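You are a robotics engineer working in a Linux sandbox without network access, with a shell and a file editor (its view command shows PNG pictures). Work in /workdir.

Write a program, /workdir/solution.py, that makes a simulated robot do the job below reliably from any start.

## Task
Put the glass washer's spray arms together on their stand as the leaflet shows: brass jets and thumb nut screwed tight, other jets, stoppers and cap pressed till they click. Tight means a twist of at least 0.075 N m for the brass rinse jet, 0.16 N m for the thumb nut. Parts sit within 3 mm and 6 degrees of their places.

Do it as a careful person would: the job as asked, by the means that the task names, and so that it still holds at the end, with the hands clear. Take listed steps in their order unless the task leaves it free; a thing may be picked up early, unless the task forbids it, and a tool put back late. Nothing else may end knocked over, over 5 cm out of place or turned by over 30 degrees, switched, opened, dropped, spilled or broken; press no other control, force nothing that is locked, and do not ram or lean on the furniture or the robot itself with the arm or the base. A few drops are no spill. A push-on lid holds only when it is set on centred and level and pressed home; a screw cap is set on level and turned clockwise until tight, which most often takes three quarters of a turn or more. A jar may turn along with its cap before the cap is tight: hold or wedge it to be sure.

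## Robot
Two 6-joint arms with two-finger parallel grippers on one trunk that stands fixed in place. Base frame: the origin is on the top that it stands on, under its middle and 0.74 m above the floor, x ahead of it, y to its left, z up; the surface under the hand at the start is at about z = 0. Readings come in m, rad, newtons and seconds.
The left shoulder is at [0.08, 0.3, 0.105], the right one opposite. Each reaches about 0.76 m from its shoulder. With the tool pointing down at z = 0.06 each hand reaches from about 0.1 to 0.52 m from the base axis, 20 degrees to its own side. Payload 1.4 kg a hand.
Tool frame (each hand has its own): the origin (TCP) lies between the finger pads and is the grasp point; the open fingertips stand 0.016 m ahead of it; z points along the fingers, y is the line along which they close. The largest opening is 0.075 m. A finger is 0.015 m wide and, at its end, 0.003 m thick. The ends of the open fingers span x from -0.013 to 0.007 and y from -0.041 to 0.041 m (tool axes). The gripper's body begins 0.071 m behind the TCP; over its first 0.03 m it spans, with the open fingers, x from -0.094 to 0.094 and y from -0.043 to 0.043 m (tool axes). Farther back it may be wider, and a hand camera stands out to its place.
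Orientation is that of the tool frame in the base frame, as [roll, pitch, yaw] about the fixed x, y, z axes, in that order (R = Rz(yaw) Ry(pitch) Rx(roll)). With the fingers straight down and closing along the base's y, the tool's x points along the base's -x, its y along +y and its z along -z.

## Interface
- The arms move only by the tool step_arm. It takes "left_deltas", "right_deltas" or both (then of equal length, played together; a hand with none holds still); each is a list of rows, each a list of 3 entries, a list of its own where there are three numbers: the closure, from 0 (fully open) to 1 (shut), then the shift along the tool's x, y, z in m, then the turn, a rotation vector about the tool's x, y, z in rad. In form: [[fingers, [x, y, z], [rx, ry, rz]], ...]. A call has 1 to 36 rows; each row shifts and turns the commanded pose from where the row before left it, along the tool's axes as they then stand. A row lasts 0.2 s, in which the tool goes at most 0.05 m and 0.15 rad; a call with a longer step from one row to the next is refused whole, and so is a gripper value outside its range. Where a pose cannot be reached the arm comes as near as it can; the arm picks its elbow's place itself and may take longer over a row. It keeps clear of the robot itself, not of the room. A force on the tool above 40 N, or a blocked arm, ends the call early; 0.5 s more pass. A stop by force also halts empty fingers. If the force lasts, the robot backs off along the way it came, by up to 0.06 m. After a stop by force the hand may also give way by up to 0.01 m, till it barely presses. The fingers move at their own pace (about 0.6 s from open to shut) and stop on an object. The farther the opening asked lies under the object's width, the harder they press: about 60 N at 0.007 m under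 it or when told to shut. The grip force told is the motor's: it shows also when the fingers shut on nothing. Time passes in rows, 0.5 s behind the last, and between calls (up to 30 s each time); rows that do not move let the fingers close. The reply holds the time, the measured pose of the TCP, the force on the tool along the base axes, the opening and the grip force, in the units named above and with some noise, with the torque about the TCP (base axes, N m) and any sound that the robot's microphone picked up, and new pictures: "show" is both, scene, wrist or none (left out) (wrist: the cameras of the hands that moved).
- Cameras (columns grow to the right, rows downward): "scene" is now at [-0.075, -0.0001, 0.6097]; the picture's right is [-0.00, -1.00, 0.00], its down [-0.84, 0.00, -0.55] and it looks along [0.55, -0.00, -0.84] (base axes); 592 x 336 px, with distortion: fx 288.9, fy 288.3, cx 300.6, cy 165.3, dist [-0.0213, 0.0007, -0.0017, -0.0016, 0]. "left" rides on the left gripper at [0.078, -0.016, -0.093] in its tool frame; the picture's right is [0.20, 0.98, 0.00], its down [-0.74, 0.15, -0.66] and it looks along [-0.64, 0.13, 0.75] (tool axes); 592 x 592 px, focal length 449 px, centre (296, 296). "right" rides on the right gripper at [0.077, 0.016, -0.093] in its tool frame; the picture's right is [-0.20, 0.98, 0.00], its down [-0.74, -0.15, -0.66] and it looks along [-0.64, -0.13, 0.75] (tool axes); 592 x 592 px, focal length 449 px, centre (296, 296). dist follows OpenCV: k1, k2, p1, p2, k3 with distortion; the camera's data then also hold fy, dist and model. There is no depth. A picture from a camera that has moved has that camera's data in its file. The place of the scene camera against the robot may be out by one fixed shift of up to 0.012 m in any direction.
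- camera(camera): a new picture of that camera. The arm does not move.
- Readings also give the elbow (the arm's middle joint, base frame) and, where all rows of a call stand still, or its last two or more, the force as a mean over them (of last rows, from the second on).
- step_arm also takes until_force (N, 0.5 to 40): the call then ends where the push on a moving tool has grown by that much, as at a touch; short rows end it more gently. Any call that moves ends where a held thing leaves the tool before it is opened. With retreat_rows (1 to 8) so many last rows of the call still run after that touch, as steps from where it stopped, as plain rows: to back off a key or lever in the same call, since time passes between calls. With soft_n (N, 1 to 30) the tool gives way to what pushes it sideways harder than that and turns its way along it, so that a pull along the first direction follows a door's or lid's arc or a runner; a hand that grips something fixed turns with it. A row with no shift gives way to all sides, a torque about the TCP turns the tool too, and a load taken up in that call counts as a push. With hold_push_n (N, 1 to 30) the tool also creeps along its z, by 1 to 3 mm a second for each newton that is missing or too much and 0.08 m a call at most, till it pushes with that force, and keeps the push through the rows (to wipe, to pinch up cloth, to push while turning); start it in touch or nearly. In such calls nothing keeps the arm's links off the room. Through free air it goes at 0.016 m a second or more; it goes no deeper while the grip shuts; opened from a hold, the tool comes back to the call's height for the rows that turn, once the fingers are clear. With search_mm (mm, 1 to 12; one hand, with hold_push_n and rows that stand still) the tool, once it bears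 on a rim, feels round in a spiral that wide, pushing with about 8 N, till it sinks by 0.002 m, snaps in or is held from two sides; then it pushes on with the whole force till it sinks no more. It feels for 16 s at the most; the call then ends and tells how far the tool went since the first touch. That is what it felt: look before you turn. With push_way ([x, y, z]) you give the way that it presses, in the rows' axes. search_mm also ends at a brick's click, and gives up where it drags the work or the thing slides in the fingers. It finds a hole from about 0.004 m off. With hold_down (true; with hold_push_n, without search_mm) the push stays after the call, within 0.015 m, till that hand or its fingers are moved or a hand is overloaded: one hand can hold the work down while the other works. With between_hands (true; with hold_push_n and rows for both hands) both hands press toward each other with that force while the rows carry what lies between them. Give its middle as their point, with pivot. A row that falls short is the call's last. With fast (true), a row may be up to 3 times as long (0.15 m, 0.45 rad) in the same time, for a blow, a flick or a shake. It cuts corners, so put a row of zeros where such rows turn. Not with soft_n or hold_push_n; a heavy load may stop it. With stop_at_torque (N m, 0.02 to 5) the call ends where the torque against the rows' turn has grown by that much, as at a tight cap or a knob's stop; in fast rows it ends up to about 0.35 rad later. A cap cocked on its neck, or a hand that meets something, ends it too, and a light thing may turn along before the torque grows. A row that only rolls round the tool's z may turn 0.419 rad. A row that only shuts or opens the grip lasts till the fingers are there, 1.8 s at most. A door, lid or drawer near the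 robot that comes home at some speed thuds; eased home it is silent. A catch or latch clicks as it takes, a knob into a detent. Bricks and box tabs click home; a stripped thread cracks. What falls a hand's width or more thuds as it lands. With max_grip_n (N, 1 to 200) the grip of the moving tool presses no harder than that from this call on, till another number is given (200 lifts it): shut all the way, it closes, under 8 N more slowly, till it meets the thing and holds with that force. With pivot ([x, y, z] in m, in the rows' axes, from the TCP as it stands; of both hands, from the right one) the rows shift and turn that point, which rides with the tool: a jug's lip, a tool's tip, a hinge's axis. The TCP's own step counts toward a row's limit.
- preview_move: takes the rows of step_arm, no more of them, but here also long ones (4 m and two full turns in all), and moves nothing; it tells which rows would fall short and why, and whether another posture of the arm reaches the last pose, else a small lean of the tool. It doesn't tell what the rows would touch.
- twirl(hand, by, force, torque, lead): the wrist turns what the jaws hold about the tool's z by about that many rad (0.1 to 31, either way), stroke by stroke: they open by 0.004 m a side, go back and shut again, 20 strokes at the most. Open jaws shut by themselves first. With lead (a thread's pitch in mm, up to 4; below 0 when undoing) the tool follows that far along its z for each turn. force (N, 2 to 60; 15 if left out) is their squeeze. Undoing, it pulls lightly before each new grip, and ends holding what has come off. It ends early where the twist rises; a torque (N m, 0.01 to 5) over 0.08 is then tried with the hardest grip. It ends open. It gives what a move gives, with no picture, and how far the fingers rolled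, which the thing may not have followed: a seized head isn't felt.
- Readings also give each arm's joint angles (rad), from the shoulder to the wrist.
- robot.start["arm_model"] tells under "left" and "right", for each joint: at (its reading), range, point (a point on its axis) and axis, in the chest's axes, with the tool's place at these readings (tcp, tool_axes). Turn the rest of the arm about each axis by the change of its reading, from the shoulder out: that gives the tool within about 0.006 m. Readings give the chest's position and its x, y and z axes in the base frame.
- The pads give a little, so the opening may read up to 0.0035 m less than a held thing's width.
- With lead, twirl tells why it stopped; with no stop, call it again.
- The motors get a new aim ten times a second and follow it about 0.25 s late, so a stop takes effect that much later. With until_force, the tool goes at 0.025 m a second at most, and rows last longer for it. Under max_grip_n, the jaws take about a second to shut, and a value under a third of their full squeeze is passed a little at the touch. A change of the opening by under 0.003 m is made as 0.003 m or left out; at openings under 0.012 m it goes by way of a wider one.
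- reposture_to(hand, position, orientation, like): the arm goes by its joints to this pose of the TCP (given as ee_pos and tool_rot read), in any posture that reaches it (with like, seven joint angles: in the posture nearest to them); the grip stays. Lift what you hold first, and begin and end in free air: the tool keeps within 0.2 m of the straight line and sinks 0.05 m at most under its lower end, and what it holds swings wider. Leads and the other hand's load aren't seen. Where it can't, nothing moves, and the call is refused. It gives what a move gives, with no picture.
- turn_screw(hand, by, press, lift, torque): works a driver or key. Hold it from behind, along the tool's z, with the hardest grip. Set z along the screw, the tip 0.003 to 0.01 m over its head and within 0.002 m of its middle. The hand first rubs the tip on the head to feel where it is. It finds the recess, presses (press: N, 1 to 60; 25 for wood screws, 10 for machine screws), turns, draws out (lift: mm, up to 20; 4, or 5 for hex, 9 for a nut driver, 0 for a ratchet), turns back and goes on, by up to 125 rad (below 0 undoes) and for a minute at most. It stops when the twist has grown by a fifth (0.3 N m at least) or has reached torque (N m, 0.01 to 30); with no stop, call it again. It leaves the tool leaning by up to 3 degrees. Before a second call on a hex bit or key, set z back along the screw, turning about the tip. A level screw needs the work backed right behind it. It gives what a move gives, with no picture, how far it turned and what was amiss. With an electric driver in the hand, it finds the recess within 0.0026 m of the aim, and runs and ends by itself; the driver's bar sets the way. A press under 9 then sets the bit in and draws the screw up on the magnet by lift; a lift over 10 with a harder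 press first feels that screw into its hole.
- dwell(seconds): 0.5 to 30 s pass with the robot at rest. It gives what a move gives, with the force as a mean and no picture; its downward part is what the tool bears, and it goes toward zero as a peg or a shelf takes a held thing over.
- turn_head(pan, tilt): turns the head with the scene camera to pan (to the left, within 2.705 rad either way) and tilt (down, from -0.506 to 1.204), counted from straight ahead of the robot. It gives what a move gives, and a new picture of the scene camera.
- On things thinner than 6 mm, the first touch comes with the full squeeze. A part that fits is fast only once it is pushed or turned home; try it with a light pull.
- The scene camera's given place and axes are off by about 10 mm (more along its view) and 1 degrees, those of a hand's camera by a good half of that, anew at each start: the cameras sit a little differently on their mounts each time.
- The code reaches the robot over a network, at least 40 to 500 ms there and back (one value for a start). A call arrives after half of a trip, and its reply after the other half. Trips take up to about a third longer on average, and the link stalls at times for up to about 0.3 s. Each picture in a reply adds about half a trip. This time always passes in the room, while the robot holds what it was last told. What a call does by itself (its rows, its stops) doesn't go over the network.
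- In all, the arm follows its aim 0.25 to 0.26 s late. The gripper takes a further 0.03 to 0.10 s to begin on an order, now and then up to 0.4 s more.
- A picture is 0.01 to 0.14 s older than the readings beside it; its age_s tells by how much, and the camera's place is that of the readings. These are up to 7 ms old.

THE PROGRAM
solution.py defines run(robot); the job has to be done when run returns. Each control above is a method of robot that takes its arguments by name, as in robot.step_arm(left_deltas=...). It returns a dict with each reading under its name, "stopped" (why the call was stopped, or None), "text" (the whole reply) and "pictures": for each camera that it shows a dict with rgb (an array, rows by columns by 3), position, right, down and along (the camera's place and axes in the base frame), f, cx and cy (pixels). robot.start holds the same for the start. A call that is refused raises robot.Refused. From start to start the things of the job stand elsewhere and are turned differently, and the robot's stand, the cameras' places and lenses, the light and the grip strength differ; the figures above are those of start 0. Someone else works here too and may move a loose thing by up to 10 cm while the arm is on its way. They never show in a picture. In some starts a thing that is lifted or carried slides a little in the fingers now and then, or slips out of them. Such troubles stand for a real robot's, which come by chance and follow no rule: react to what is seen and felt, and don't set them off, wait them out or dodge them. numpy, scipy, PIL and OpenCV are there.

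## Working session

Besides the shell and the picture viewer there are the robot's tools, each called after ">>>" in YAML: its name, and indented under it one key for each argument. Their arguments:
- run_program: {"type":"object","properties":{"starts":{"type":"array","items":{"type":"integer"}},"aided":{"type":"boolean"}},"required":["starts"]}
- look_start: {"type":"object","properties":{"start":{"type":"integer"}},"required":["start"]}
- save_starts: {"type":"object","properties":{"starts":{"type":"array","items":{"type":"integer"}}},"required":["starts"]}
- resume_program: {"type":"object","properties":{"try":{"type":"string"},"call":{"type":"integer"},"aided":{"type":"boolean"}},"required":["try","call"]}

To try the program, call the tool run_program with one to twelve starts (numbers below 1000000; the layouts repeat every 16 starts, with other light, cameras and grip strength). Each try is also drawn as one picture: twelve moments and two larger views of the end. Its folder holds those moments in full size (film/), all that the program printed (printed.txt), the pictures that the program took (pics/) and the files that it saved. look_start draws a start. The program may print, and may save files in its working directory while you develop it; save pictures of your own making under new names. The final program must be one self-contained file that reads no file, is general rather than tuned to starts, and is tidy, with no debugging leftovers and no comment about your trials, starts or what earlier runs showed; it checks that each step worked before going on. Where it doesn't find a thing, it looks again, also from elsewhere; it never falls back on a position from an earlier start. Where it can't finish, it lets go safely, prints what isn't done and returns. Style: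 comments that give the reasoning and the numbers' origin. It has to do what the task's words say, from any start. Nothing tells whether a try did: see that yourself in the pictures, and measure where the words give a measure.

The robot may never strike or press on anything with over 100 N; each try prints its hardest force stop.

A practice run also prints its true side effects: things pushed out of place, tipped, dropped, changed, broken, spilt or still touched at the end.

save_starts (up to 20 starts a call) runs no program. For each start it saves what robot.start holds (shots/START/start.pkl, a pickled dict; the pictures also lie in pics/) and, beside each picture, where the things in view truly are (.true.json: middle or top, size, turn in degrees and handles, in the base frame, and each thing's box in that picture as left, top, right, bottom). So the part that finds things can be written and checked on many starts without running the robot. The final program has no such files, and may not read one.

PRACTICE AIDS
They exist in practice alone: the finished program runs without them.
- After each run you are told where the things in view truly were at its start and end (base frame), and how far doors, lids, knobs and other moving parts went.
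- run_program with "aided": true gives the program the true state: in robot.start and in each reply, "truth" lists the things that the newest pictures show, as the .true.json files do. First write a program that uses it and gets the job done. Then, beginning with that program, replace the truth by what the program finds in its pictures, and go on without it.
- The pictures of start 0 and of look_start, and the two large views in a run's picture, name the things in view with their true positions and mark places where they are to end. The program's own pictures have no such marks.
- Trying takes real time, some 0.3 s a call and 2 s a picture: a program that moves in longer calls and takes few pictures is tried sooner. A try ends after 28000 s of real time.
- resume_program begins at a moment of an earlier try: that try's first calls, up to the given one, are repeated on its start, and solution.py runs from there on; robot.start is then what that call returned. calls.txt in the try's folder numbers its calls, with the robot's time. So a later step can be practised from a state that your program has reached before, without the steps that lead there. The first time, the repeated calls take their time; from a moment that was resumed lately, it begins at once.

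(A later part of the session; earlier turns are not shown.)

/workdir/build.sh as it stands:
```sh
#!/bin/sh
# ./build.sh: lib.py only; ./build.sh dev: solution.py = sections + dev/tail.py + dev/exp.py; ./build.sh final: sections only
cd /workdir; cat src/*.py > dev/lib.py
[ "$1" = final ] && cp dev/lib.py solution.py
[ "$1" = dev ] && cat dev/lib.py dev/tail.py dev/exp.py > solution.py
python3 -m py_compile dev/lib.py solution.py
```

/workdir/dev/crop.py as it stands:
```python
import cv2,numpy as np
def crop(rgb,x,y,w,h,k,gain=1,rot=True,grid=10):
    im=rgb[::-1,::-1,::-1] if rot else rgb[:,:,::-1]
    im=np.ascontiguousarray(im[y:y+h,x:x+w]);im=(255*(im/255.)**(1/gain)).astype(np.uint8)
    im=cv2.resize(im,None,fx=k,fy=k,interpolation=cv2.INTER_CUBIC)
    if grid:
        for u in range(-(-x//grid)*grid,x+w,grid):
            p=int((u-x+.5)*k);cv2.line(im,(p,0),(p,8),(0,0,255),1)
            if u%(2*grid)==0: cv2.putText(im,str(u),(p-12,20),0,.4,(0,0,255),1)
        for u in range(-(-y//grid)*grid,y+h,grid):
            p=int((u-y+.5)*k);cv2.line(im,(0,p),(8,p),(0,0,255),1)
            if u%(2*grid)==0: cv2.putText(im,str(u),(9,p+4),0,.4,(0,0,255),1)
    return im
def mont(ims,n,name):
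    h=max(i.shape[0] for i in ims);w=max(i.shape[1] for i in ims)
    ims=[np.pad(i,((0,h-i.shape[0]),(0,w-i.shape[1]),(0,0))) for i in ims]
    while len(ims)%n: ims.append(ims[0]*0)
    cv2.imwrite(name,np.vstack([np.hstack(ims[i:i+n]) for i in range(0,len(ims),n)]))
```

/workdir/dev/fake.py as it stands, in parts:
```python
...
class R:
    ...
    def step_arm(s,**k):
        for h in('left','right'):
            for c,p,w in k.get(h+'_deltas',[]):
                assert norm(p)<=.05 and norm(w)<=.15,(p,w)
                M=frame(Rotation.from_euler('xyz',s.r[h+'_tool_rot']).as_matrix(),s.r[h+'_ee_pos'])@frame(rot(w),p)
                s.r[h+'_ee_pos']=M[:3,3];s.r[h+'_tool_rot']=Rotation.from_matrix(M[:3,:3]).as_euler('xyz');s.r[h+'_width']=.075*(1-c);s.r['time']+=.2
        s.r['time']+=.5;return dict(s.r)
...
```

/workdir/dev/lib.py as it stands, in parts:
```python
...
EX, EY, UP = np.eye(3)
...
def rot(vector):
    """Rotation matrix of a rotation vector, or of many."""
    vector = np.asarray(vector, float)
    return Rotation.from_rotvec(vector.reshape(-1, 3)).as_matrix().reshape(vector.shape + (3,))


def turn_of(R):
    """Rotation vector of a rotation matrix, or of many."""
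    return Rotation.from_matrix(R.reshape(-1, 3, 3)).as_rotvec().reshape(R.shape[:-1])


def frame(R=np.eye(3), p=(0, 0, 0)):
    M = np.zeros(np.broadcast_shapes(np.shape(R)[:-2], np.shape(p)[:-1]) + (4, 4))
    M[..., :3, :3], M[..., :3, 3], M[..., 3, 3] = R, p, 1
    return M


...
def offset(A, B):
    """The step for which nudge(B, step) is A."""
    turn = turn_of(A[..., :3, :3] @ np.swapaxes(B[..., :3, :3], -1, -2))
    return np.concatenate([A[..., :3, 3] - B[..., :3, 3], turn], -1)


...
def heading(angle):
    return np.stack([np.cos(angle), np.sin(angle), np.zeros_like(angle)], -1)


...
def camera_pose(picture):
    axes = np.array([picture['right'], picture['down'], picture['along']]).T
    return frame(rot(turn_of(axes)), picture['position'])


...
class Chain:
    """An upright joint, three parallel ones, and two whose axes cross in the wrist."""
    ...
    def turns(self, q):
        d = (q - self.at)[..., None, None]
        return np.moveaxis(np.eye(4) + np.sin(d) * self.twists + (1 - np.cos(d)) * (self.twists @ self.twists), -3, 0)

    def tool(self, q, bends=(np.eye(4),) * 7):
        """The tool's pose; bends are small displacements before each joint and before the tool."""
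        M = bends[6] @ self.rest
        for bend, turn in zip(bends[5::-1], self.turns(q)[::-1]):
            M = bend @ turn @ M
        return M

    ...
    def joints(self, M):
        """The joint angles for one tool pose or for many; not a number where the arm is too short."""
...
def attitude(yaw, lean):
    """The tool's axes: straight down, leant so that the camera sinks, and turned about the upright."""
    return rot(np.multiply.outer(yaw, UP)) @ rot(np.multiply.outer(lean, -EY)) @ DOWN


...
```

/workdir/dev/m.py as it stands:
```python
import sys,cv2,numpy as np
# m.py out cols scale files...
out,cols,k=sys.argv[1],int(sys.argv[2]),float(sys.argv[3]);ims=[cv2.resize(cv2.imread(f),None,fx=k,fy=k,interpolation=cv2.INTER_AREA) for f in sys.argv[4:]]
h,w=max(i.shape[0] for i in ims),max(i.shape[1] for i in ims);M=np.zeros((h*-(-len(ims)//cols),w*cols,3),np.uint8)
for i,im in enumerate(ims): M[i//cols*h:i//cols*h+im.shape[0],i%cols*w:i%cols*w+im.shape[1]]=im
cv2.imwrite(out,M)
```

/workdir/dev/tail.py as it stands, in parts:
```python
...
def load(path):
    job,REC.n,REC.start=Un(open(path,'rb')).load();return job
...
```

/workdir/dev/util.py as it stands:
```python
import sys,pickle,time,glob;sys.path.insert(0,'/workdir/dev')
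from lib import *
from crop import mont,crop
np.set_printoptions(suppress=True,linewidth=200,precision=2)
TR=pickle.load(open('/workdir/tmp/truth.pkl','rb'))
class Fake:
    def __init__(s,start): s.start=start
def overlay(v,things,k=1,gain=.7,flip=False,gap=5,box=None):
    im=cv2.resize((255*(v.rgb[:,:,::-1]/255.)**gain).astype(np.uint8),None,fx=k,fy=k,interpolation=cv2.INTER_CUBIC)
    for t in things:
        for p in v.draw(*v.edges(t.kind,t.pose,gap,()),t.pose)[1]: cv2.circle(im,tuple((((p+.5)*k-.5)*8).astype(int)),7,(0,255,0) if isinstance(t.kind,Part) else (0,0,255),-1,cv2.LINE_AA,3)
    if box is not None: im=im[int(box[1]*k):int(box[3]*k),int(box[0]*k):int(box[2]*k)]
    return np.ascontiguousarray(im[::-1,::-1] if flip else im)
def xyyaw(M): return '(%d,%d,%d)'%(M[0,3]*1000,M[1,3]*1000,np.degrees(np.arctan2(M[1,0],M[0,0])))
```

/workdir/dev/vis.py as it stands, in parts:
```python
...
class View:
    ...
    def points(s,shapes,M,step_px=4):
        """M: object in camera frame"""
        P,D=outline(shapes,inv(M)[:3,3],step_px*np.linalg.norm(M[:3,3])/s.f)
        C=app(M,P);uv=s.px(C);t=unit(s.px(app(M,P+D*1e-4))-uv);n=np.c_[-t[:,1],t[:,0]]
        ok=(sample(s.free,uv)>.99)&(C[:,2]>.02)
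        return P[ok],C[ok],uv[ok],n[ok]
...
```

View /workdir/runs/012_start8/film.png

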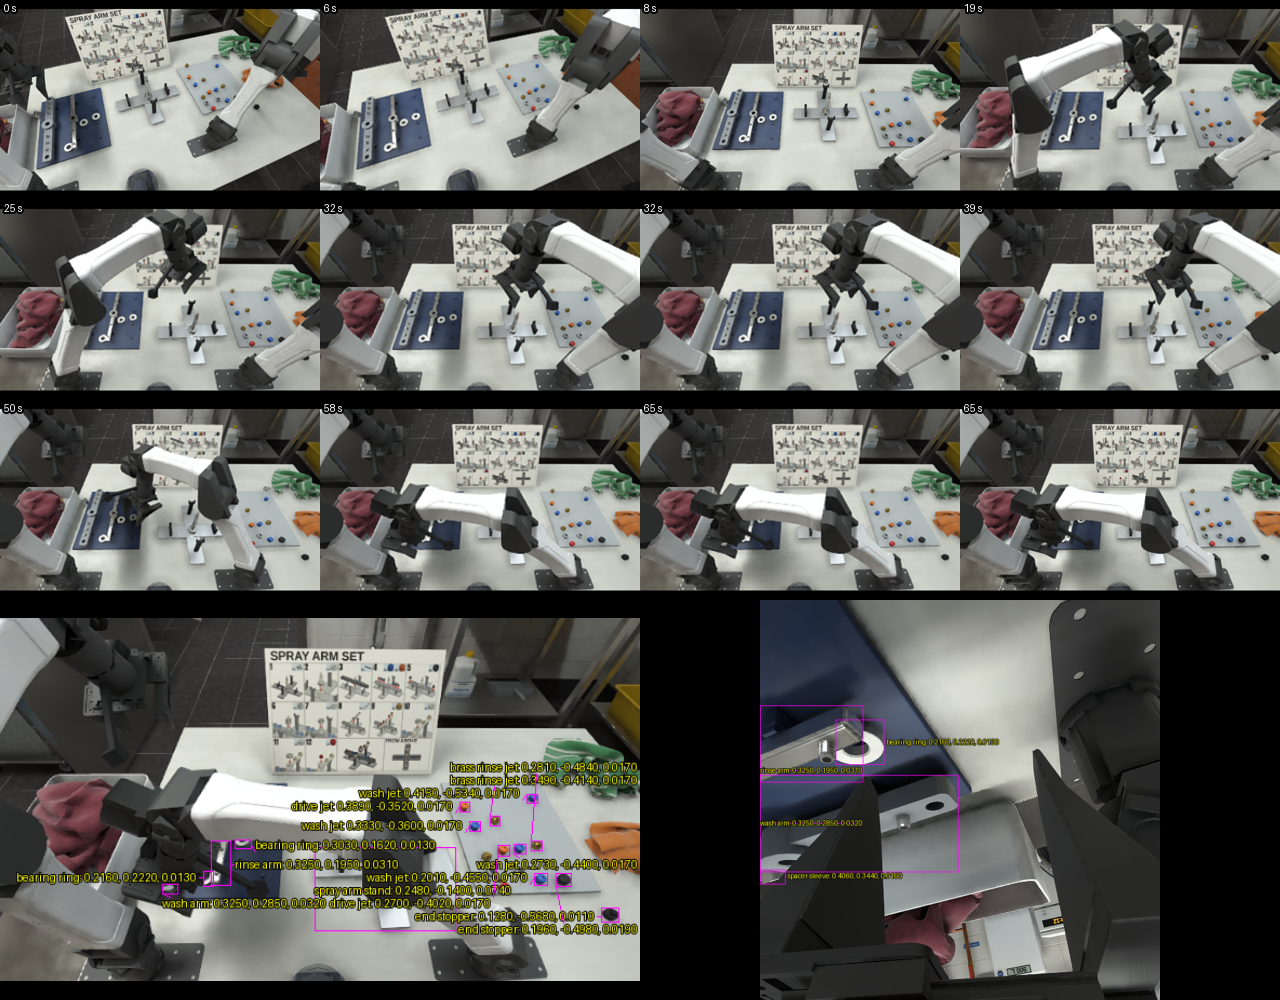

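```bash
cd /workdir/runs/012_start0 && python3 ../../dev/m.py /workdir/tmp/m1.png 3 .72 v023.jpg v041.jpg v047.jpg v073.jpg v082.jpg v084.jpg; head -7 ../012_start8/log.txt | cut -c1-150
```

```text
[5 19s c9] look l d=[56.4 16.1 -3.1 -0.7 -0.5  2.7] STAND:0.68 JET_B:0.55
[7 22s c10] look l d=[-6.7  2.5 -2.4  0.5  0.1  0.5] STAND:0.65 JET_B:0.22
[9 25s c10] look l d=[-2.9 -4.2  0.9 -0.2 -0.1  1.2] STAND:0.71 JET_B:0.27
[12 32s c12] look r d=[30.5 -1.  -1.6 -1.1 -4.8  1.6] STAND:0.44 ARM_B:0.21
[14 35s c13] look r d=[-0.1 -0.1  0.  -0.   0.  -0. ] STAND:0.29 ARM_B:0.16
[16 39s c13] look r d=[-0.  0.  0.  0.  0. -0.] STAND:0.35
[16 39s c17] STAND(295,-129,74 t0 s0.55) ARM_BOARD(284,213,12 t0 s0.51) JET_BOARD(301,-442,9 t0 s0.50) TUB(245,497,42 t0 s0.50) LEAFLET(548,-79,135 t0
```

View /workdir/tmp/m1.png

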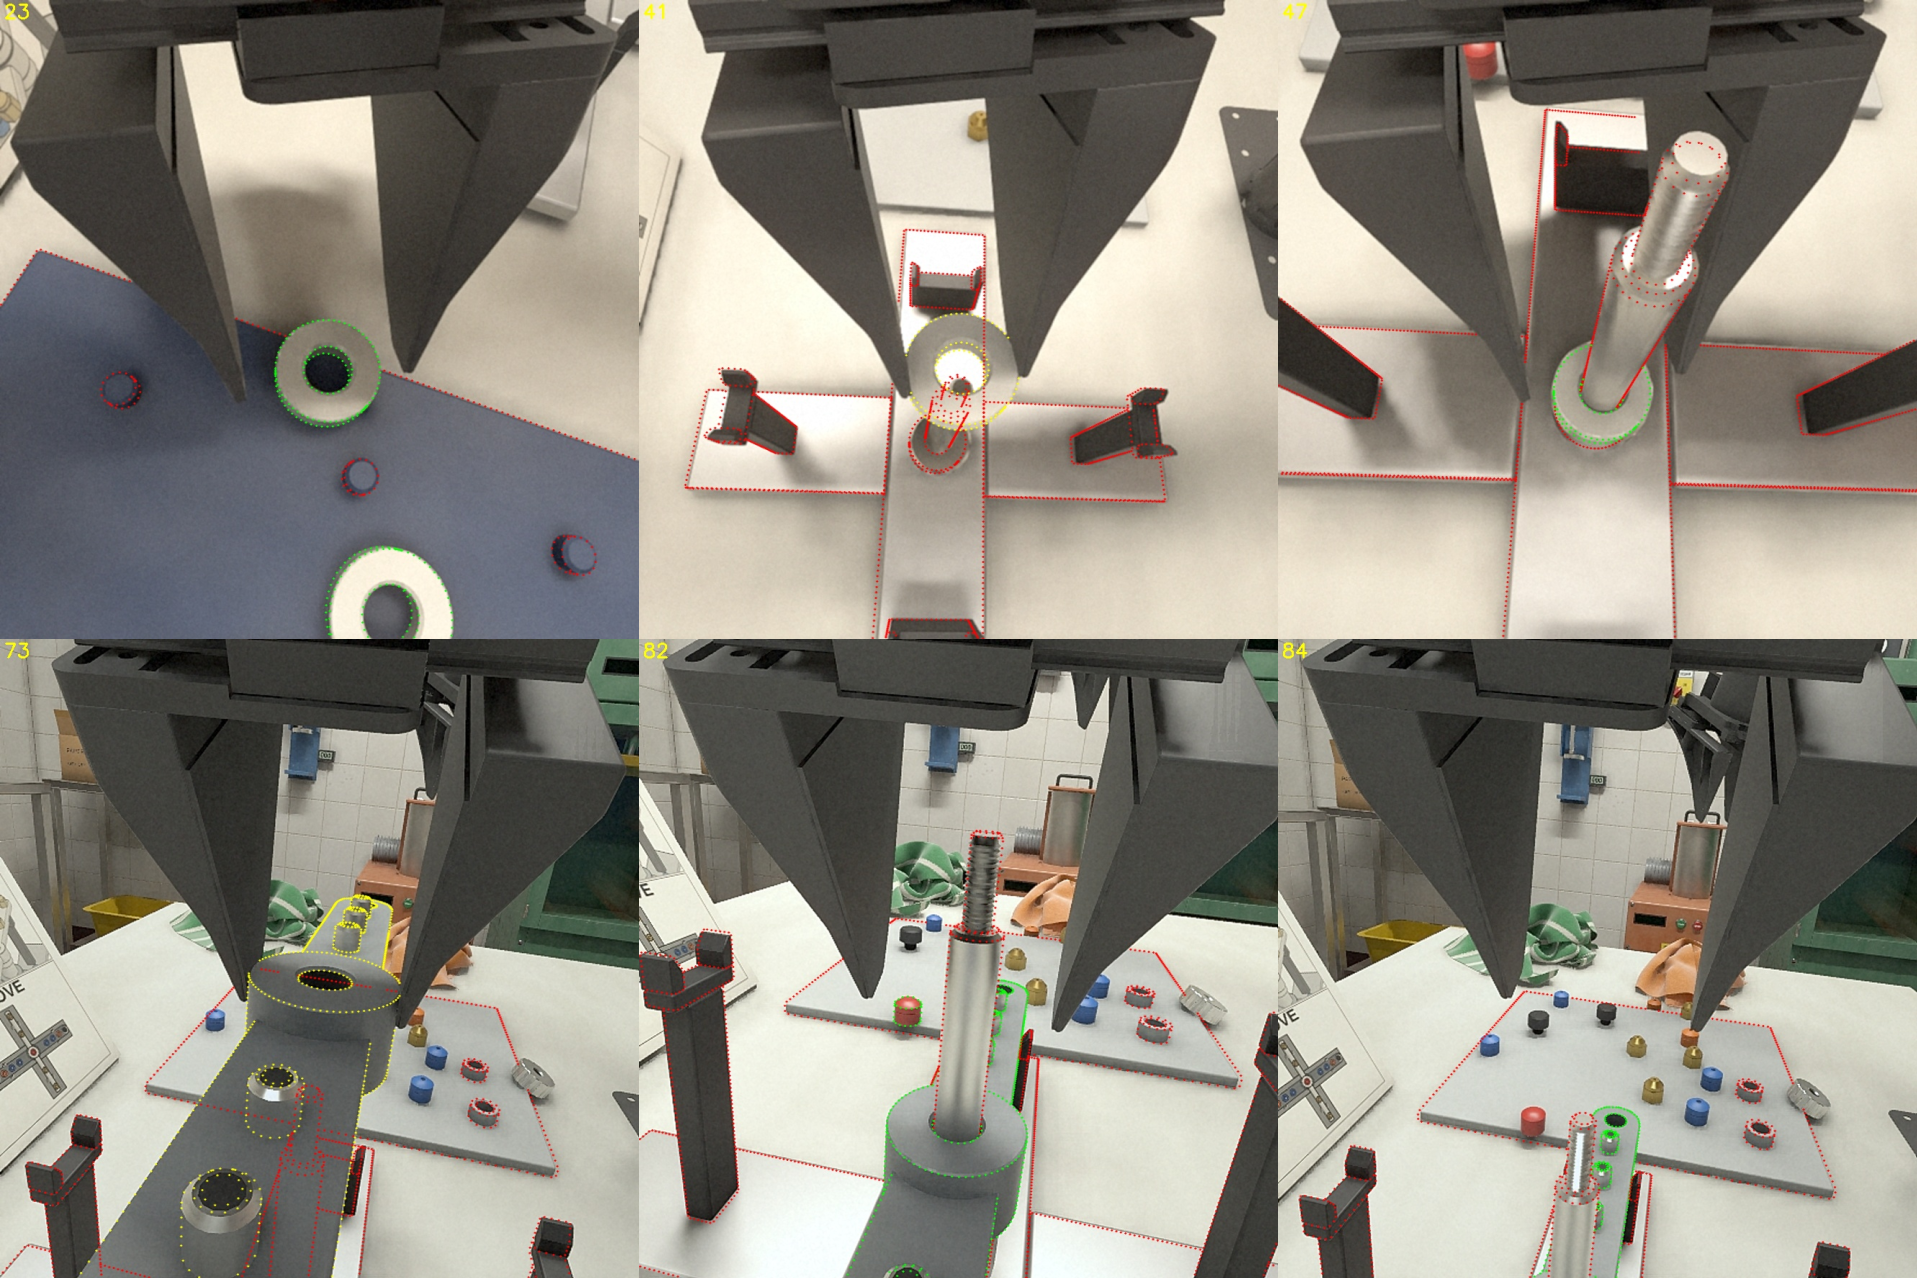

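```bash
cd /workdir && cat > dev/f1.py <<'E'
from util import *
def track(f):
    s,L=pickle.load(open(f+'/log.pkl','rb'));out={'left':[],'right':[]}
    for h in out:
        ch=Chain(s,h);told=lambda r:frame(Rotation.from_euler('xyz',r[h+'_tool_rot']).as_matrix(),r[h+'_ee_pos'])
        C=told(s);q=ch.joints(C);c=q
        for i,(n,k,r) in enumerate(L):
            if n=='step_arm' and h+'_deltas' in k:
                if r['stopped'] or any('reach' in x for x in r) or 'hold_push_n' in k: break
                cs=[c]
                for _,p,w in k[h+'_deltas']: C=C@frame(rot(w),p);cs.append(ch.joints(C))
                q2=ch.joints(told(r));out[h].append((i+1,np.array(cs),q,q2,r[h+'_width']));q=q2;c=cs[-1]
    return out
if __name__=='__main__':
    o=track(sys.argv[1])
    for i,cs,q,q2,w in o[sys.argv[2]]: print(i,len(cs)-1,'dc',*['%5d'%x for x in (cs[-1]-cs[0])*1000],' dq',*['%5d'%x for x in (q2-q)*1000],' e',*['%4d'%x for x in (cs[-1]-q2)*1000])
E
python3 dev/f1.py runs/012_start0 right; python3 dev/f1.py runs/012_start0 left | tail -24
```

```text
1 11 dc    47  -350  -102  -132   -17  1082  dq    43  -331   -86  -115   -20  1047  e    3  -18  -15  -16    2   35
11 14 dc  1652    93   155   185    34    -3  dq  1648    63   122   157    26    38  e    7   11   16   11   10   -7
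13 8 dc   355  -289   263   -60   -23  -576  dq   351  -267   270   -34    -8  -562  e   12  -10    9  -14   -5  -20
15 9 dc  -478   365  -394    33   -14   603  dq  -466   339  -359     1   -11   553  e    0   15  -24   17   -8   29
17 13 dc   290   809  -762    39  -343  1839  dq   286   815  -762     4  -334  1829  e    3    9  -25   52  -16   39
19 2 dc    12  -103   356  -245    -9     7  dq     8   -53   305  -150   -10    38  e    8  -39   25  -42  -15    8
20 3 dc     4    56  -107     0     0     0  dq     3     0   -90   -38    -7    -1  e    9   17    8   -3   -7   10
21 4 dc     0     2    87     0     0     0  dq     0    12    82     6    -2     1  e    8    7   13  -11   -5    9
22 3 dc   -17     1   -61     0     0     0  dq    -6    -6   -28    -8     2     2  e   -2   16  -20   -2   -7    6
24 2 dc    13   -48    91   -45    26   -43  dq     5    -4    60   -38     2   -27  e    5  -27   10   -9   16   -9
25 3 dc   -16   -11   -30     0     0     0  dq    -5    -4    -1     0     9    -3  e   -5  -34  -18   -8    5   -5
26 2 dc    14    -8    -3     0     0     0  dq     4   -17    -3    -3     0     0  e    4  -25  -19   -4    6   -5
27 3 dc     0    29    32     0     0     0  dq     0     3     5    -3    -1     0  e    4    0    7   -1    7   -6
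28 2 dc   -13     0    27   -23   -21    25  dq    -5    -1    14    -4    -1     8  e   -4    2   20  -20  -12   11
29 2 dc     0    12   -35     0     0     0  dq     0     1   -32    -3     2     1  e   -4   13   17  -17  -14   10
30 3 dc     0     7    55     0     0     0  dq     0     5    46     0    -4     0  e   -4   15   27  -17  -10   10
31 3 dc     0     4   -45     0     0     0  dq     0     0   -10    -4    -1     0  e   -3   18   -7  -13   -8   11
32 2 dc     0     5    -6     0     0     0  dq     0     3    -1    -2     0     0  e   -3   20  -12  -10   -8   10
33 1 dc     0     0     0     0     0     0  dq     0     0     0    -2     0     1  e   -3   21  -12   -8   -9    9
34 3 dc     0     1  -121   136    -1     0  dq     0     1  -130   110     0     0  e   -2   21   -4   17  -10   10
36 8 dc  -440  -907   861    90     5  -121  dq  -441  -881   863   135    -7  -110  e   -1   -4   -6  -26    2    0
38 2 dc   -21    40   -70    30     8   -45  dq   -15    20   -53   -10     4   -35  e   -8   15  -23   14    6  -10
39 2 dc    -2   -32    38     0     0     0  dq    -4    -2    10     1     0    -3  e   -6  -13    5   12    6   -6
40 2 dc    14    -1     0     0     0     0  dq     5     1     0     2     0     1  e    2  -16    6   10    6   -8
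42 2 dc   -12    -7    46   -59   -22    24  dq    -5    -6    38   -33     0     8  e   -5  -17   13  -15  -14    7
43 2 dc    15    30     0     0     0     0  dq     4     0     7    -6    -1    -1  e    5   12    5   -8  -13    9
44 19 dc     1    70   418  -491    23   -24  dq     3    68   408  -477    -1    -5  e    3   14   15  -22   11   -9
45 1 dc     0     0     0     0     0     0  dq     0     1     0    -9     3    -1  e    3   12   14  -13    7   -8
46 3 dc     0   -58   -93   119   -19    22  dq    -4   -25   -67    86    -2     0  e    8  -19  -10   19  -10   14
48 7 dc     0   -15  -367   415    -1     7  dq     2   -36  -363   407     0    11  e    4    1  -15   27  -12   11
50 13 dc -1247   -47  -337  -115   366 -1744  dq -1242   -35  -327   -74   345 -1699  e    0  -10  -26  -13    8  -33
55 3 dc     0   -10    46     0     0     0  dq    -4    -7    13    -2     0     0  e   -3  -19   18   -8    3    4
56 2 dc     0    -5     9     0     0     0  dq     0    -8    13     0     0     0  e   -3  -16   15   -8    3    5
58 2 dc    20    48   -39    27    36   -20  dq    15    26    -4     0    31    -3  e    1    5  -19   18    8  -12
59 2 dc     6   -38     0     0     0     0  dq     7   -14    -5     5     3    -2  e    0  -17  -14   13    4   -9
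60 2 dc     0    32     0     0     0     0  dq     0     3     0     0     0    -1  e    1   10  -13   13    5   -8
61 3 dc   -17    21    61   -67   -34    23  dq    -9    23    37   -39   -14    10  e   -6    9   10  -14  -13    5
62 3 dc     0     7   -37     0     0     0  dq     0     8    -8    -4    -2     0  e   -6    8  -19  -10  -11    5
63 1 dc     0     0     0     0     0     0  dq    -2     1    -1     0    -2     0  e   -3    7  -17  -11   -8    4
64 3 dc     0   -55  -102   149     0     0  dq    -1   -35   -97   125    -1     0  e   -1  -12  -22   12   -6    5
66 14 dc  1117  1058 -1686   730  -201  -442  dq  1113  1007 -1643   715  -197  -424  e    1   37  -65   27  -10  -11
68 2 dc   -15    23   -45    12   -18    27  dq    -8    22   -48    16   -10     3  e   -4   38  -62   23  -18   12
69 2 dc    14     0     0     0     0     0  dq     6    14   -27    12     0     1  e    3   23  -35   11  -17   11
70 2 dc     0   -31    38    -1     0     0  dq     0    -4    29    -1     0     0  e    3   -4  -26   10  -17   10
71 2 dc     0     0   -44     0     0     0  dq     0     0   -24     0    -2     4  e    3   -2  -46   11  -14    6
72 2 dc    -8     0    33     0     0     0  dq    -4     0     0     6    -1    -1  e    0   -3  -13    5  -13    7
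74 2 dc    -1   -50   134  -107    -3   -21  dq     0   -13   105   -71    -2    -4  e   -3  -41   15  -30  -14   -9
75 2 dc     0   -25     6    -1     0     0  dq     0   -31    12    -5     0     0  e   -2  -35   10  -26  -13   -9
76 2 dc     0    31    -4     2     0     0  dq     0    -2    11   -12     1     0  e   -3   -1   -5  -11  -15   -9
77 2 dc     0   -31     8    -1     0     0  dq    -1     0     0     1    -1     0  e   -1  -32    2  -14  -13   -9
78 2 dc    10    -3     4     0     0     0  dq     5    -7    17    -4     0     0  e    2  -28  -10  -10  -12   -8
79 16 dc   -10   -72   547  -454    21    23  dq    -4   -95   531  -440     7     7  e   -3   -5    6  -24    1    7
80 1 dc     0     0     0     0     0     0  dq     0     0     0    -7     0     0  e   -4   -6    6  -17    0    6
81 3 dc     0     2  -128   118     0     0  dq    -1     0  -104    83     0    -1  e   -3   -2  -16   17    0    7
83 5 dc     8   130  -514   413   -29   -26  dq     2    79  -472   369   -14    -6  e    2   48  -58   61  -15  -12
```

```bash
cd /workdir && cat > dev/f2.py <<'E'
from util import *
from scipy.optimize import least_squares
def series(f):
    """per hand: knots (t,c), readings (t,q), gravity levers"""
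    s,L=pickle.load(open(f+'/log.pkl','rb'));out=[]
    for h in 'left','right':
        ch=Chain(s,h);told=lambda r:frame(Rotation.from_euler('xyz',r[h+'_tool_rot']).as_matrix(),r[h+'_ee_pos'])
        C=told(s);mount=inv(C)@camera_pose(s['pictures'][h]);T=[0];Cs=[ch.joints(C)];R=[]
        for i,(n,k,r) in enumerate(L):
            if n=='step_arm' and h+'_deltas' in k:
                if r['stopped'] or any('reach' in x for x in r) or set(k)-{h+'_deltas','show'}: break
                rows=k[h+'_deltas'];t=r['time']-.5-.2*len(rows);T.append(max(t,T[-1]));Cs.append(Cs[-1])
                for _,p,w in rows: C=C@frame(rot(w),p);t+=.2;T.append(t);Cs.append(ch.joints(C))
                R.append((r['time'],ch.joints(told(r))))
            elif n=='camera' and k['camera']==h and 'time' in r: R.append((r['time'],ch.joints(camera_pose(r['pictures'][h])@inv(mount))))
        if len(R)>8: out.append((np.array(T),np.array(Cs),np.array([x[0] for x in R]),np.array([x[1] for x in R]),ch))
    return out
def levers(ch,q):
    links=list(itertools.accumulate(ch.turns(q),np.matmul));P=[(l@np.r_[p,1])[...,:3] for l,p in zip(links,ch.points)];com=(links[5]@ch.rest@[-.04,0,-.12,1])[...,:3]
    ax=[l[...,:3,:3]@a for l,a in zip(links,ch.axes)];tq=lambda j,p:-np.cross(ax[j],p-P[j])[...,2]
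    return np.stack([0*tq(1,com),tq(1,com)+tq(1,P[3])*.8+tq(1,P[2])*1.2,tq(2,com)+tq(2,P[3])*.8,tq(3,com),tq(4,com),tq(5,com)],-1)
def build(D,j,H=3.,dt=.02):
    X=[]
    for T,C,tr,Q,ch in D:
        G=levers(ch,Q)
        for k in range(1,len(tr)):
            if tr[k]-tr[k-1]>.05: X.append((np.maximum(tr[k]-np.arange(H,0,-dt),tr[k-1]),tr[k-1],tr[k],T,C[:,j],Q[k-1,j],Q[k,j],G[k,j]))
    return X
def pred(X,p,dt=.02):
    tau,delay,f,b,fg,bg,t2=p
    t=np.array([x[0] for x in X]);c=np.array([np.interp(x[0]-delay,x[3],x[4]) for x in X]);G=np.array([x[7] for x in X])
    q=np.array([x[5] if x[2]-x[1]<3 else np.interp(x[0][0]-delay-tau,x[3],x[4]) for x in X]);q0=np.array([x[5] for x in X])
    still=np.array([np.ptp(np.interp(np.linspace(x[1]-.3,x[0][0],9),x[3],x[4]))<1e-4 for x in X]);q=np.where(still,q0,q);u=c[:,0]
    for k in range(1,t.shape[1]):
        h=t[:,k]-t[:,k-1];u=u+(c[:,k]-u)*(1-np.exp(-h/t2));e=u-q-b-bg*G;F=f+fg*np.abs(G);q=q+np.sign(e)*np.maximum(np.abs(e)-F,0)*(1-np.exp(-h/tau))
    return q
if __name__=='__main__':
    D=sum([series(f) for f in sys.argv[1:]],[])
    for j in range(6):
        X=build(D,j);y=np.array([x[6] for x in X])
        r=least_squares(lambda p:(pred(X,p)-y)*1000,[.3,.1,.008,0,0,0,.05],loss='soft_l1',f_scale=2,x_scale=[.1,.1,.01,.01,.01,.01,.1],bounds=([.02,0,0,-1,-1,-1,.01],[2,.5,1,1,1,1,1]),diff_step=None,max_nfev=30)
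        print(j,len(X),'tau %.2f delay %.2f t2 %.2f'%tuple(r.x[[0,1,6]]),'f %.1f b %.1f fg %.1f bg %.1f'%tuple(r.x[2:6]*1000),'mad %.1f rms %.1f'%(np.median(abs(r.fun)),r.fun.std()),'G',np.percentile([x[7] for x in X],[5,50,95]).round(2))
E
python3 - <<'E'
import pickle
s,L=pickle.load(open('/workdir/runs/012_start0/log.pkl','rb'))
print([k for k in L[4][2]], L[4][2]['text'][:300])
E
OMP_NUM_THREADS=1 python3 dev/f2.py runs/012_start0 runs/011_start{0,3,6,8}
```

```text
['stopped', 'text', 'taken', 'pictures'] taken
0 164 tau 0.02 delay 0.11 t2 0.01 f 3.4 b -0.7 fg -0.0 bg 0.0 mad 2.3 rms 3.6 G [0. 0. 0.]
1 164 tau 0.07 delay 0.01 t2 0.06 f 3.2 b 1.5 fg 21.4 bg -7.4 mad 3.7 rms 6.4 G [0.23 0.61 1.11]
2 164 tau 0.02 delay 0.00 t2 0.13 f 41.2 b -15.3 fg -56.0 bg 23.3 mad 4.2 rms 11.2 G [0.45 0.46 0.5 ]
3 164 tau 0.04 delay 0.45 t2 0.04 f 6.1 b -2.3 fg 168.0 bg 72.2 mad 3.5 rms 7.0 G [-0.    0.03  0.06]
4 164 tau 0.12 delay 0.18 t2 0.07 f 10.0 b -0.7 fg 137.1 bg -218.0 mad 1.7 rms 3.7 G [-0.    0.    0.02]
5 164 tau 0.10 delay 0.00 t2 0.22 f 8.8 b 0.1 fg -52.9 bg -447.9 mad 2.6 rms 5.0 G [-0. -0.  0.]
```

```bash
cd /workdir && cat > dev/exp.py <<'E'
def experiment(robot):
    rng=np.random.default_rng(int(abs(robot.start['left_ee_pos'][0])*1e5));H={}
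    for h in 'left','right':
        ch=Chain(robot.start,h);C=frame(Rotation.from_euler('xyz',robot.start[h+'_tool_rot']).as_matrix(),robot.start[h+'_ee_pos']);H[h]=[ch,ch.joints(C)]
    def go(goals,n,still):
        k={}
        for h,(ch,c) in H.items():
            P=ch.tool(np.linspace(c,goals[h],n+1));H[h][1]=goals[h]
            k[h+'_deltas']=[[0,s[:3,3].tolist(),turn_of(s[:3,:3]).tolist()] for s in inv(P[:-1])@P[1:]]+[[0,[0,0,0],[0,0,0]]]*still
        robot.step_arm(**k)
    go({h:H[h][1]-[0,.3,0,0,0,0] for h in H},5,0)
    for r,z,lean,az in (.22,.15,.15,0),(.36,.19,.4,0),(.44,.2,.6,0):
        mid={}
        for h,(ch,c) in H.items():
            a=az+(.15 if h=='left' else -.25);mid[h]=ch.joints(frame(attitude(a,lean),ch.points[0]*[1,1,0]+r*heading(a)+z*UP))
        go(mid,16,2)
        for _ in range(34):
            g={h:np.clip(H[h][1]+rng.choice([0,0,4,10,20,35,70],6)*rng.choice([-1e-3,1e-3],6)*[1,.7,1,1,1,1],mid[h]-.07,mid[h]+.07) for h in H}
            need=max(max(norm(o[:3])/.045,norm(o[3:])/.14) for o in [offset(H[h][0].tool(g[h]),H[h][0].tool(H[h][1])) for h in H])
            go(g,max(int(need)+1,rng.choice([1,1,2,4])),rng.choice([0,0,0,1,2,4]))
E
./build.sh dev
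```

```text
(no output)
```

>>> run_program:
  starts: [0,1,2]

```text
start 0: the program ran to its end; ended at 151 s after 106 calls; force stops 0; side effects: none; picture: runs/013_start0/film.png
truly, at the start (base frame, m): spray arm stand middle [0.325, -0.105, 0.074], turned -90.0 degrees; bearing ring middle [0.277, 0.379, 0.013], turned -76.0 degrees; bearing ring middle [0.333, 0.191, 0.013], turned 28.0 degrees; bearing ring middle [0.369, 0.134, 0.013], turned 164.0 degrees; spacer sleeve middle [0.447, 0.262, 0.019], turned -85.0 degrees; wash arm middle [0.325, 0.335, 0.032], turned 0.0 degrees; rinse arm middle [0.268, 0.22, 0.021], turned 103.0 degrees; drive jet middle [0.314, -0.539, 0.009], turned 84.0 degrees; wash jet middle [0.423, -0.502, 0.017], turned 110.0 degrees; wash jet middle [0.459, -0.37, 0.017], turned -27.0 degrees; wash jet middle [0.253, -0.375, 0.017], turned 70.0 degrees; wash jet middle [0.267, -0.321, 0.017], turned 116.0 degrees; drive jet middle [0.272, -0.451, 0.017], turned -96.0 degrees; end stopper middle [0.364, -0.47, 0.019], turned -178.0 degrees; end stopper middle [0.428, -0.424, 0.019], turned 156.0 degrees; brass rinse jet middle [0.269, -0.41, 0.017], turned -9.0 degrees
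truly, at the end (base frame, m): spray arm stand middle [0.325, -0.105, 0.074], turned -90.0 degrees; bearing ring middle [0.277, 0.379, 0.013], turned -76.0 degrees; bearing ring middle [0.333, 0.191, 0.013], turned 28.0 degrees; bearing ring middle [0.369, 0.134, 0.013], turned 164.0 degrees; spacer sleeve middle [0.447, 0.262, 0.019], turned -85.0 degrees; wash arm middle [0.325, 0.335, 0.032], turned 0.0 degrees; rinse arm middle [0.268, 0.22, 0.021], turned 103.0 degrees; wash jet middle [0.423, -0.502, 0.017], turned 110.0 degrees; wash jet middle [0.459, -0.37, 0.017], turned -27.0 degrees; wash jet middle [0.253, -0.375, 0.017], turned 70.0 degrees; wash jet middle [0.267, -0.321, 0.017], turned 116.0 degrees; drive jet middle [0.272, -0.451, 0.017], turned -96.0 degrees; end stopper middle [0.364, -0.47, 0.019], turned -178.0 degrees; end stopper middle [0.428, -0.424, 0.019], turned 156.0 degrees; brass rinse jet middle [0.269, -0.41, 0.017], turned -9.0 degrees; brass rinse jet middle [0.303, -0.341, 0.017], turned -180.0 degrees

start 1: the program ran to its end; ended at 161 s after 106 calls; force stops 0; side effects: none; picture: runs/013_start1/film.png
truly, at the start (base frame, m): spray arm stand middle [0.325, -0.105, 0.074], turned -90.0 degrees; bearing ring middle [0.163, 0.251, 0.009], turned -49.0 degrees; bearing ring middle [0.278, 0.134, 0.013], turned 36.0 degrees; bearing ring middle [0.275, 0.078, 0.005], turned -161.0 degrees; spacer sleeve middle [0.434, 0.199, 0.019], turned -104.0 degrees; wash arm middle [0.325, 0.335, 0.032], turned 0.0 degrees; rinse arm middle [0.325, 0.245, 0.031], turned -90.0 degrees; drive jet middle [0.443, -0.408, 0.017], turned 12.0 degrees; wash jet middle [0.309, -0.525, 0.017], turned 160.0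 degrees; wash jet middle [0.426, -0.323, 0.017], turned -42.0 degrees; wash jet middle [0.361, -0.464, 0.017], turned -43.0 degrees; wash jet middle [0.243, -0.31, 0.017], turned -74.0 degrees; drive jet middle [0.25, -0.39, 0.017], turned 109.0 degrees; end stopper middle [0.185, -0.308, 0.019], turned -105.0 degrees; end stopper middle [0.468, -0.337, 0.019], turned -32.0 degrees; brass rinse jet middle [0.329, -0.348, 0.017], turned -40.0 degrees
truly, at the end (base frame, m): spray arm stand middle [0.325, -0.105, 0.074], turned -90.0 degrees; bearing ring middle [0.163, 0.251, 0.009], turned -49.0 degrees; bearing ring middle [0.278, 0.134, 0.013], turned 36.0 degrees; bearing ring middle [0.275, 0.078, 0.005], turned -161.0 degrees; spacer sleeve middle [0.434, 0.199, 0.019], turned -104.0 degrees; wash arm middle [0.325, 0.335, 0.032], turned 0.0 degrees; rinse arm middle [0.325, 0.245, 0.031], turned -90.0 degrees; drive jet middle [0.443, -0.408, 0.017], turned 12.0 degrees; wash jet middle [0.426, -0.323, 0.017], turned -42.0 degrees; wash jet middle [0.361, -0.464, 0.017], turned -43.0 degrees; wash jet middle [0.243, -0.31, 0.017], turned -74.0 degrees; drive jet middle [0.25, -0.39, 0.017], turned 109.0 degrees; end stopper middle [0.185, -0.308, 0.019], turned -105.0 degrees; end stopper middle [0.468, -0.337, 0.019], turned -32.0 degrees; brass rinse jet middle [0.329, -0.348, 0.017], turned -40.0 degrees; brass rinse jet middle [0.281, -0.447, 0.017], turned 136.0 degrees

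start 2: the program ran to its end; ended at 133 s after 106 calls; force stops 0; side effects: none; picture: runs/013_start2/film.png
truly, at the start (base frame, m): spray arm stand middle [0.328, -0.103, 0.074], turned -91.0 degrees; bearing ring middle [0.342, 0.301, 0.013], turned 89.0 degrees; bearing ring middle [0.357, 0.125, 0.011], turned -169.0 degrees; bearing ring middle [0.26, 0.085, 0.005], turned -83.0 degrees; spacer sleeve middle [0.456, 0.149, 0.019], turned 3.0 degrees; wash arm middle [0.336, 0.341, 0.032], turned -3.0 degrees; rinse arm middle [0.331, 0.251, 0.031], turned -93.0 degrees; drive jet middle [0.408, -0.341, 0.017], turned 53.0 degrees; wash jet middle [0.289, -0.318, 0.017], turned -17.0 degrees; wash jet middle [0.328, -0.318, 0.017], turned 109.0 degrees; drive jet middle [0.365, -0.43, 0.017], turned -90.0 degrees; end stopper middle [0.197, -0.299, 0.019], turned 9.0 degrees; brass rinse jet middle [0.364, -0.377, 0.017], turned 71.0 degrees; brass rinse jet middle [0.278, -0.381, 0.017], turned -31.0 degrees; brass rinse jet middle [0.322, -0.403, 0.017], turned -98.0 degrees; brass rinse jet middle [0.461, -0.329, 0.017], turned 83.0 degrees
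truly, at the end (base frame, m): spray arm stand middle [0.328, -0.103, 0.074], turned -91.0 degrees; bearing ring middle [0.342, 0.301, 0.013], turned 89.0 degrees; bearing ring middle [0.357, 0.125, 0.011], turned -169.0 degrees; bearing ring middle [0.26, 0.085, 0.005], turned -83.0 degrees; spacer sleeve middle [0.456, 0.149, 0.019], turned 3.0 degrees; wash arm middle [0.336, 0.341, 0.032], turned -3.0 degrees; rinse arm middle [0.331, 0.251, 0.031], turned -93.0 degrees; drive jet middle [0.408, -0.341, 0.017], turned 53.0 degrees; wash jet middle [0.461, -0.512, 0.017], turned 5.0 degrees; wash jet middle [0.355, -0.482, 0.017], turned -127.0 degrees; wash jet middle [0.289, -0.318, 0.017], turned -17.0 degrees; wash jet middle [0.328, -0.318, 0.017], turned 109.0 degrees; drive jet middle [0.365, -0.43, 0.017], turned -90.0 degrees; end stopper middle [0.197, -0.299, 0.019], turned 9.0 degrees; brass rinse jet middle [0.364, -0.377, 0.017], turned 71.0 degrees; brass rinse jet middle [0.278, -0.381, 0.017], turned -31.0 degrees
```

```bash
cd /workdir && cat > dev/f3.py <<'E'
from f2 import *
dt=.02
def pack(D,j):
    n=int(max(d[2][-1] for d in D)/dt)+2;t=np.arange(n)*dt
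    G=np.array([np.interp(t,d[2],levers(d[4],d[3])[:,j]) for d in D])
    return t,G
def sim(D,j,t,G,p):
    tau,delay,f,b,fg,bg,t2,creep=p
    c=np.array([np.interp(t-delay,d[0],d[1][:,j]) for d in D]);q=c[:,0].copy();u=q.copy();Q=np.zeros_like(c);a,a2=1-np.exp(-dt/tau),1-np.exp(-dt/t2)
    F=f+fg*np.abs(G);B=b+bg*G
    for k in range(len(t)):
        u+=(c[:,k]-u)*a2;e=u-q-B[:,k];q+=(e-np.clip(e,-F[:,k],F[:,k]))*a+e*creep*dt;Q[:,k]=q
    return np.concatenate([(np.interp(d[2],t,Q[i])-d[3][:,j])[2:] for i,d in enumerate(D)])*1000
if __name__=='__main__':
    D=sum([series(f) for f in sys.argv[1:]],[])
    for j in range(6):
        t,G=pack(D,j)
        r=least_squares(lambda p:sim(D,j,t,G,p),[.2,.1,.008,0,0,0,.05,.02],loss='soft_l1',f_scale=2,x_scale=[.1,.1,.01,.01,.01,.01,.1,.1],bounds=([.02,0,0,-1,-1,-1,.01,0],[2,.5,1,1,1,1,1,1]),max_nfev=14)
        R=r.fun.reshape(len(D),-1) if len(set(len(d[2]) for d in D))==1 else r.fun[None]
        print(j,'tau %.2f delay %.2f t2 %.2f creep %.2f'%tuple(r.x[[0,1,6,7]]),'f %.1f b %.1f fg %.1f bg %.1f'%tuple(r.x[2:6]*1000),'mad %.1f rms %.1f'%(np.median(abs(r.fun)),r.fun.std()),'mean',R.mean(1).round(1),'sd',R.std(1).round(1),flush=True)
E
OMP_NUM_THREADS=1 python3 dev/f3.py runs/013_start{0,1,2}; python3 dev/f1.py runs/013_start0 right | sed -n 40,62p
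```

```text
40 5 dc    -4   -13   -69     0     4     0  dq     0    -2   -57     0     0     0  e   -7  -13  -14   -8   -6    9
41 5 dc    70     0     9     4   -34    20  dq    57     0     0     0   -34    18  e    5  -13   -4   -3   -7   10
42 1 dc     3    48   -35     0    -8    45  dq     1    18   -19    -2    -5    45  e    8   17  -20    0   -9   11
43 5 dc     0   -13    70    19    34   -69  dq     2     0    35    11    14   -50  e    5    3   13    8   10   -7
44 5 dc     0   -48    19    -9     0    -9  dq    -1   -28    26     0     0    -9  e    6  -16    7   -2   11   -7
45 3 dc     0   -24     0    -3   -34   -59  dq     1   -24    -2     2   -15   -57  e    5  -16    9   -9   -8   -9
46 3 dc     0    -3     0   -10     0     0  dq     0     0     0    -4    -2    -3  e    5  -19    9  -14   -6   -6
47 4 dc     0     0   -34     0     4     0  dq     0     0   -12     0     1     0  e    5  -20  -12  -14   -3   -6
48 4 dc     0     0   -34    -4    10     0  dq     0    -1   -33    -1     0     0  e    5  -19  -13  -16    6   -5
49 4 dc     0     0    35   -20     9     0  dq     0    -6    12   -24     7     0  e    4  -13    8  -11    9   -4
50 3 dc   -10     0     0   -40     4     0  dq    -2     0     3   -39     9     0  e   -2  -13    5  -12    3   -5
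51 1 dc   -10     0    19     0     0     0  dq    -4     0    16    -1    -1    -1  e   -8  -13    9  -11    5   -3
52 2 dc     0    24     0    19    19     0  dq     0     2     3     0    15     0  e   -7    8    6    8   10   -4
53 2 dc   -20    -6    29     0     0     0  dq   -20     0    29     0     1    -2  e   -7    2    6    7    9   -2
54 4 dc     9    24   -69     3     4     0  dq     3     7   -38     0     5     1  e   -1   19  -25   10    7   -4
55 5 dc    10     6    34     0    -4    20  dq     3     9     0     2     0     7  e    4   16   10    8    3    8
56 4 dc     0   -48     0    10     0   -19  dq     0    -9    -3    10     1     0  e    3  -22   13    8    2  -10
57 1 dc    -4     0     4     3     9     0  dq     0    -6     6     0     5    -2  e    0  -15   10   12    6   -8
58 4 dc    23     2   -69     9    35     3  dq    18     0   -36     9    29     0  e    5  -12  -22   12   12   -4
59 2 dc     0     0    19     0    -4     4  dq     0     0     0     4     3     0  e    4  -12   -2    8    5   -1
60 6 dc   -35     0   -59    20    -9    69  dq   -21     0   -43    16    -2    56  e   -9  -12  -18   11   -1   12
61 4 dc    35    -2     0    10     0   -69  dq    20    -1    -1    13     1   -45  e    5  -14  -16    8   -3  -11
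62 2 dc   -70     0     0    -3   -20     0  dq   -60     1    -6     0   -12    -5  e   -4  -15  -10    3  -11   -6Traceback (most recent call last):
  File "/workdir/dev/f3.py", line 17, in <module>
    t,G=pack(D,j)
        ~~~~^^^^^
  File "/workdir/dev/f3.py", line 4, in pack
    n=int(max(d[2][-1] for d in D)/dt)+2;t=np.arange(n)*dt
          ~~~^^^^^^^^^^^^^^^^^^^^^
ValueError: max() iterable argument is empty
```

```bash
cd /workdir && sed -i "s/set(k)-{h+'_deltas','show'}/set(k)-{'left_deltas','right_deltas','show'}/" dev/f2.py && OMP_NUM_THREADS=1 python3 dev/f3.py runs/013_start{0,1,2}
```

```text
0 tau 0.02 delay 0.00 t2 0.01 creep 0.10 f 6.3 b -0.6 fg -998.9 bg -805.4 mad 1.8 rms 2.7 mean [ 0.1 -0.7  0.1  0.7  1.4 -1.3] sd [2.8 2.3 2.5 2.5 2.8 2.6]
1 tau 0.08 delay 0.00 t2 0.17 creep 0.03 f 4.4 b -1.6 fg 19.1 bg 0.5 mad 1.9 rms 3.0 mean [ 1.5  1.1 -1.4 -2.   0.1  1.7] sd [2.9 2.6 2.4 2.5 2.2 3.1]
2 tau 0.19 delay 0.04 t2 0.01 creep 0.08 f 32.3 b 31.7 fg -40.6 bg -73.7 mad 3.1 rms 4.8 mean [-1.9 -0.4  2.2  0.7  0.5 -2.5] sd [4.7 4.4 4.4 3.5 4.8 5.1]
3 tau 0.36 delay 0.00 t2 0.01 creep 0.07 f 8.8 b -1.2 fg 72.4 bg 40.3 mad 2.1 rms 3.6 mean [ 0.8 -1.5 -1.8 -0.6  1.6  1.5] sd [2.5 3.7 3.3 2.9 3.9 3.7]
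4 tau 0.38 delay 0.00 t2 0.01 creep 0.03 f 8.8 b -0.4 fg 92.6 bg 83.2 mad 1.6 rms 2.6 mean [-0.6 -0.5 -0.2 -0.   1.4  0.1] sd [2.1 2.5 3.3 2.3 2.6 2.2]
5 tau 0.26 delay 0.00 t2 0.11 creep 0.10 f 9.6 b -0.8 fg 1000.0 bg -720.2 mad 1.9 rms 2.8 mean [ 0.4  0.4 -0.8  0.7  0.8 -1.4] sd [2.6 2.5 3.3 2.7 2.3 2.7]
```

```bash
cd /workdir && cat > dev/f4.py <<'E'
from f1 import *
import matplotlib;matplotlib.use('Agg');import matplotlib.pyplot as P
fig,ax=P.subplots(3,6,figsize=(19,10))
for f in sys.argv[1:]:
  for h,o in track(f).items():
    for n,(i,cs,q,q2,w) in enumerate(o):
        if i<3 or len(cs)>14: continue
        seg=(i-3)//35;still=(np.abs(np.diff(cs,axis=0)).max(1)<1e-5).sum()
        for j in range(6): ax[seg,j].plot((q2-q)[j]*1000,(cs[-1]-q2)[j]*1000,'.',ms=4,color='rggbb'[still])
for a in ax.ravel(): a.set_xlim(-60,60);a.set_ylim(-40,40);a.grid()
P.tight_layout();P.savefig('tmp/m1.png',dpi=90)
E
python3 -c "import matplotlib" && python3 dev/f4.py runs/013_start{0,1,2}
```

```text
Traceback (most recent call last):
  File "<string>", line 1, in <module>
    import matplotlib
ModuleNotFoundError: No module named 'matplotlib'
```

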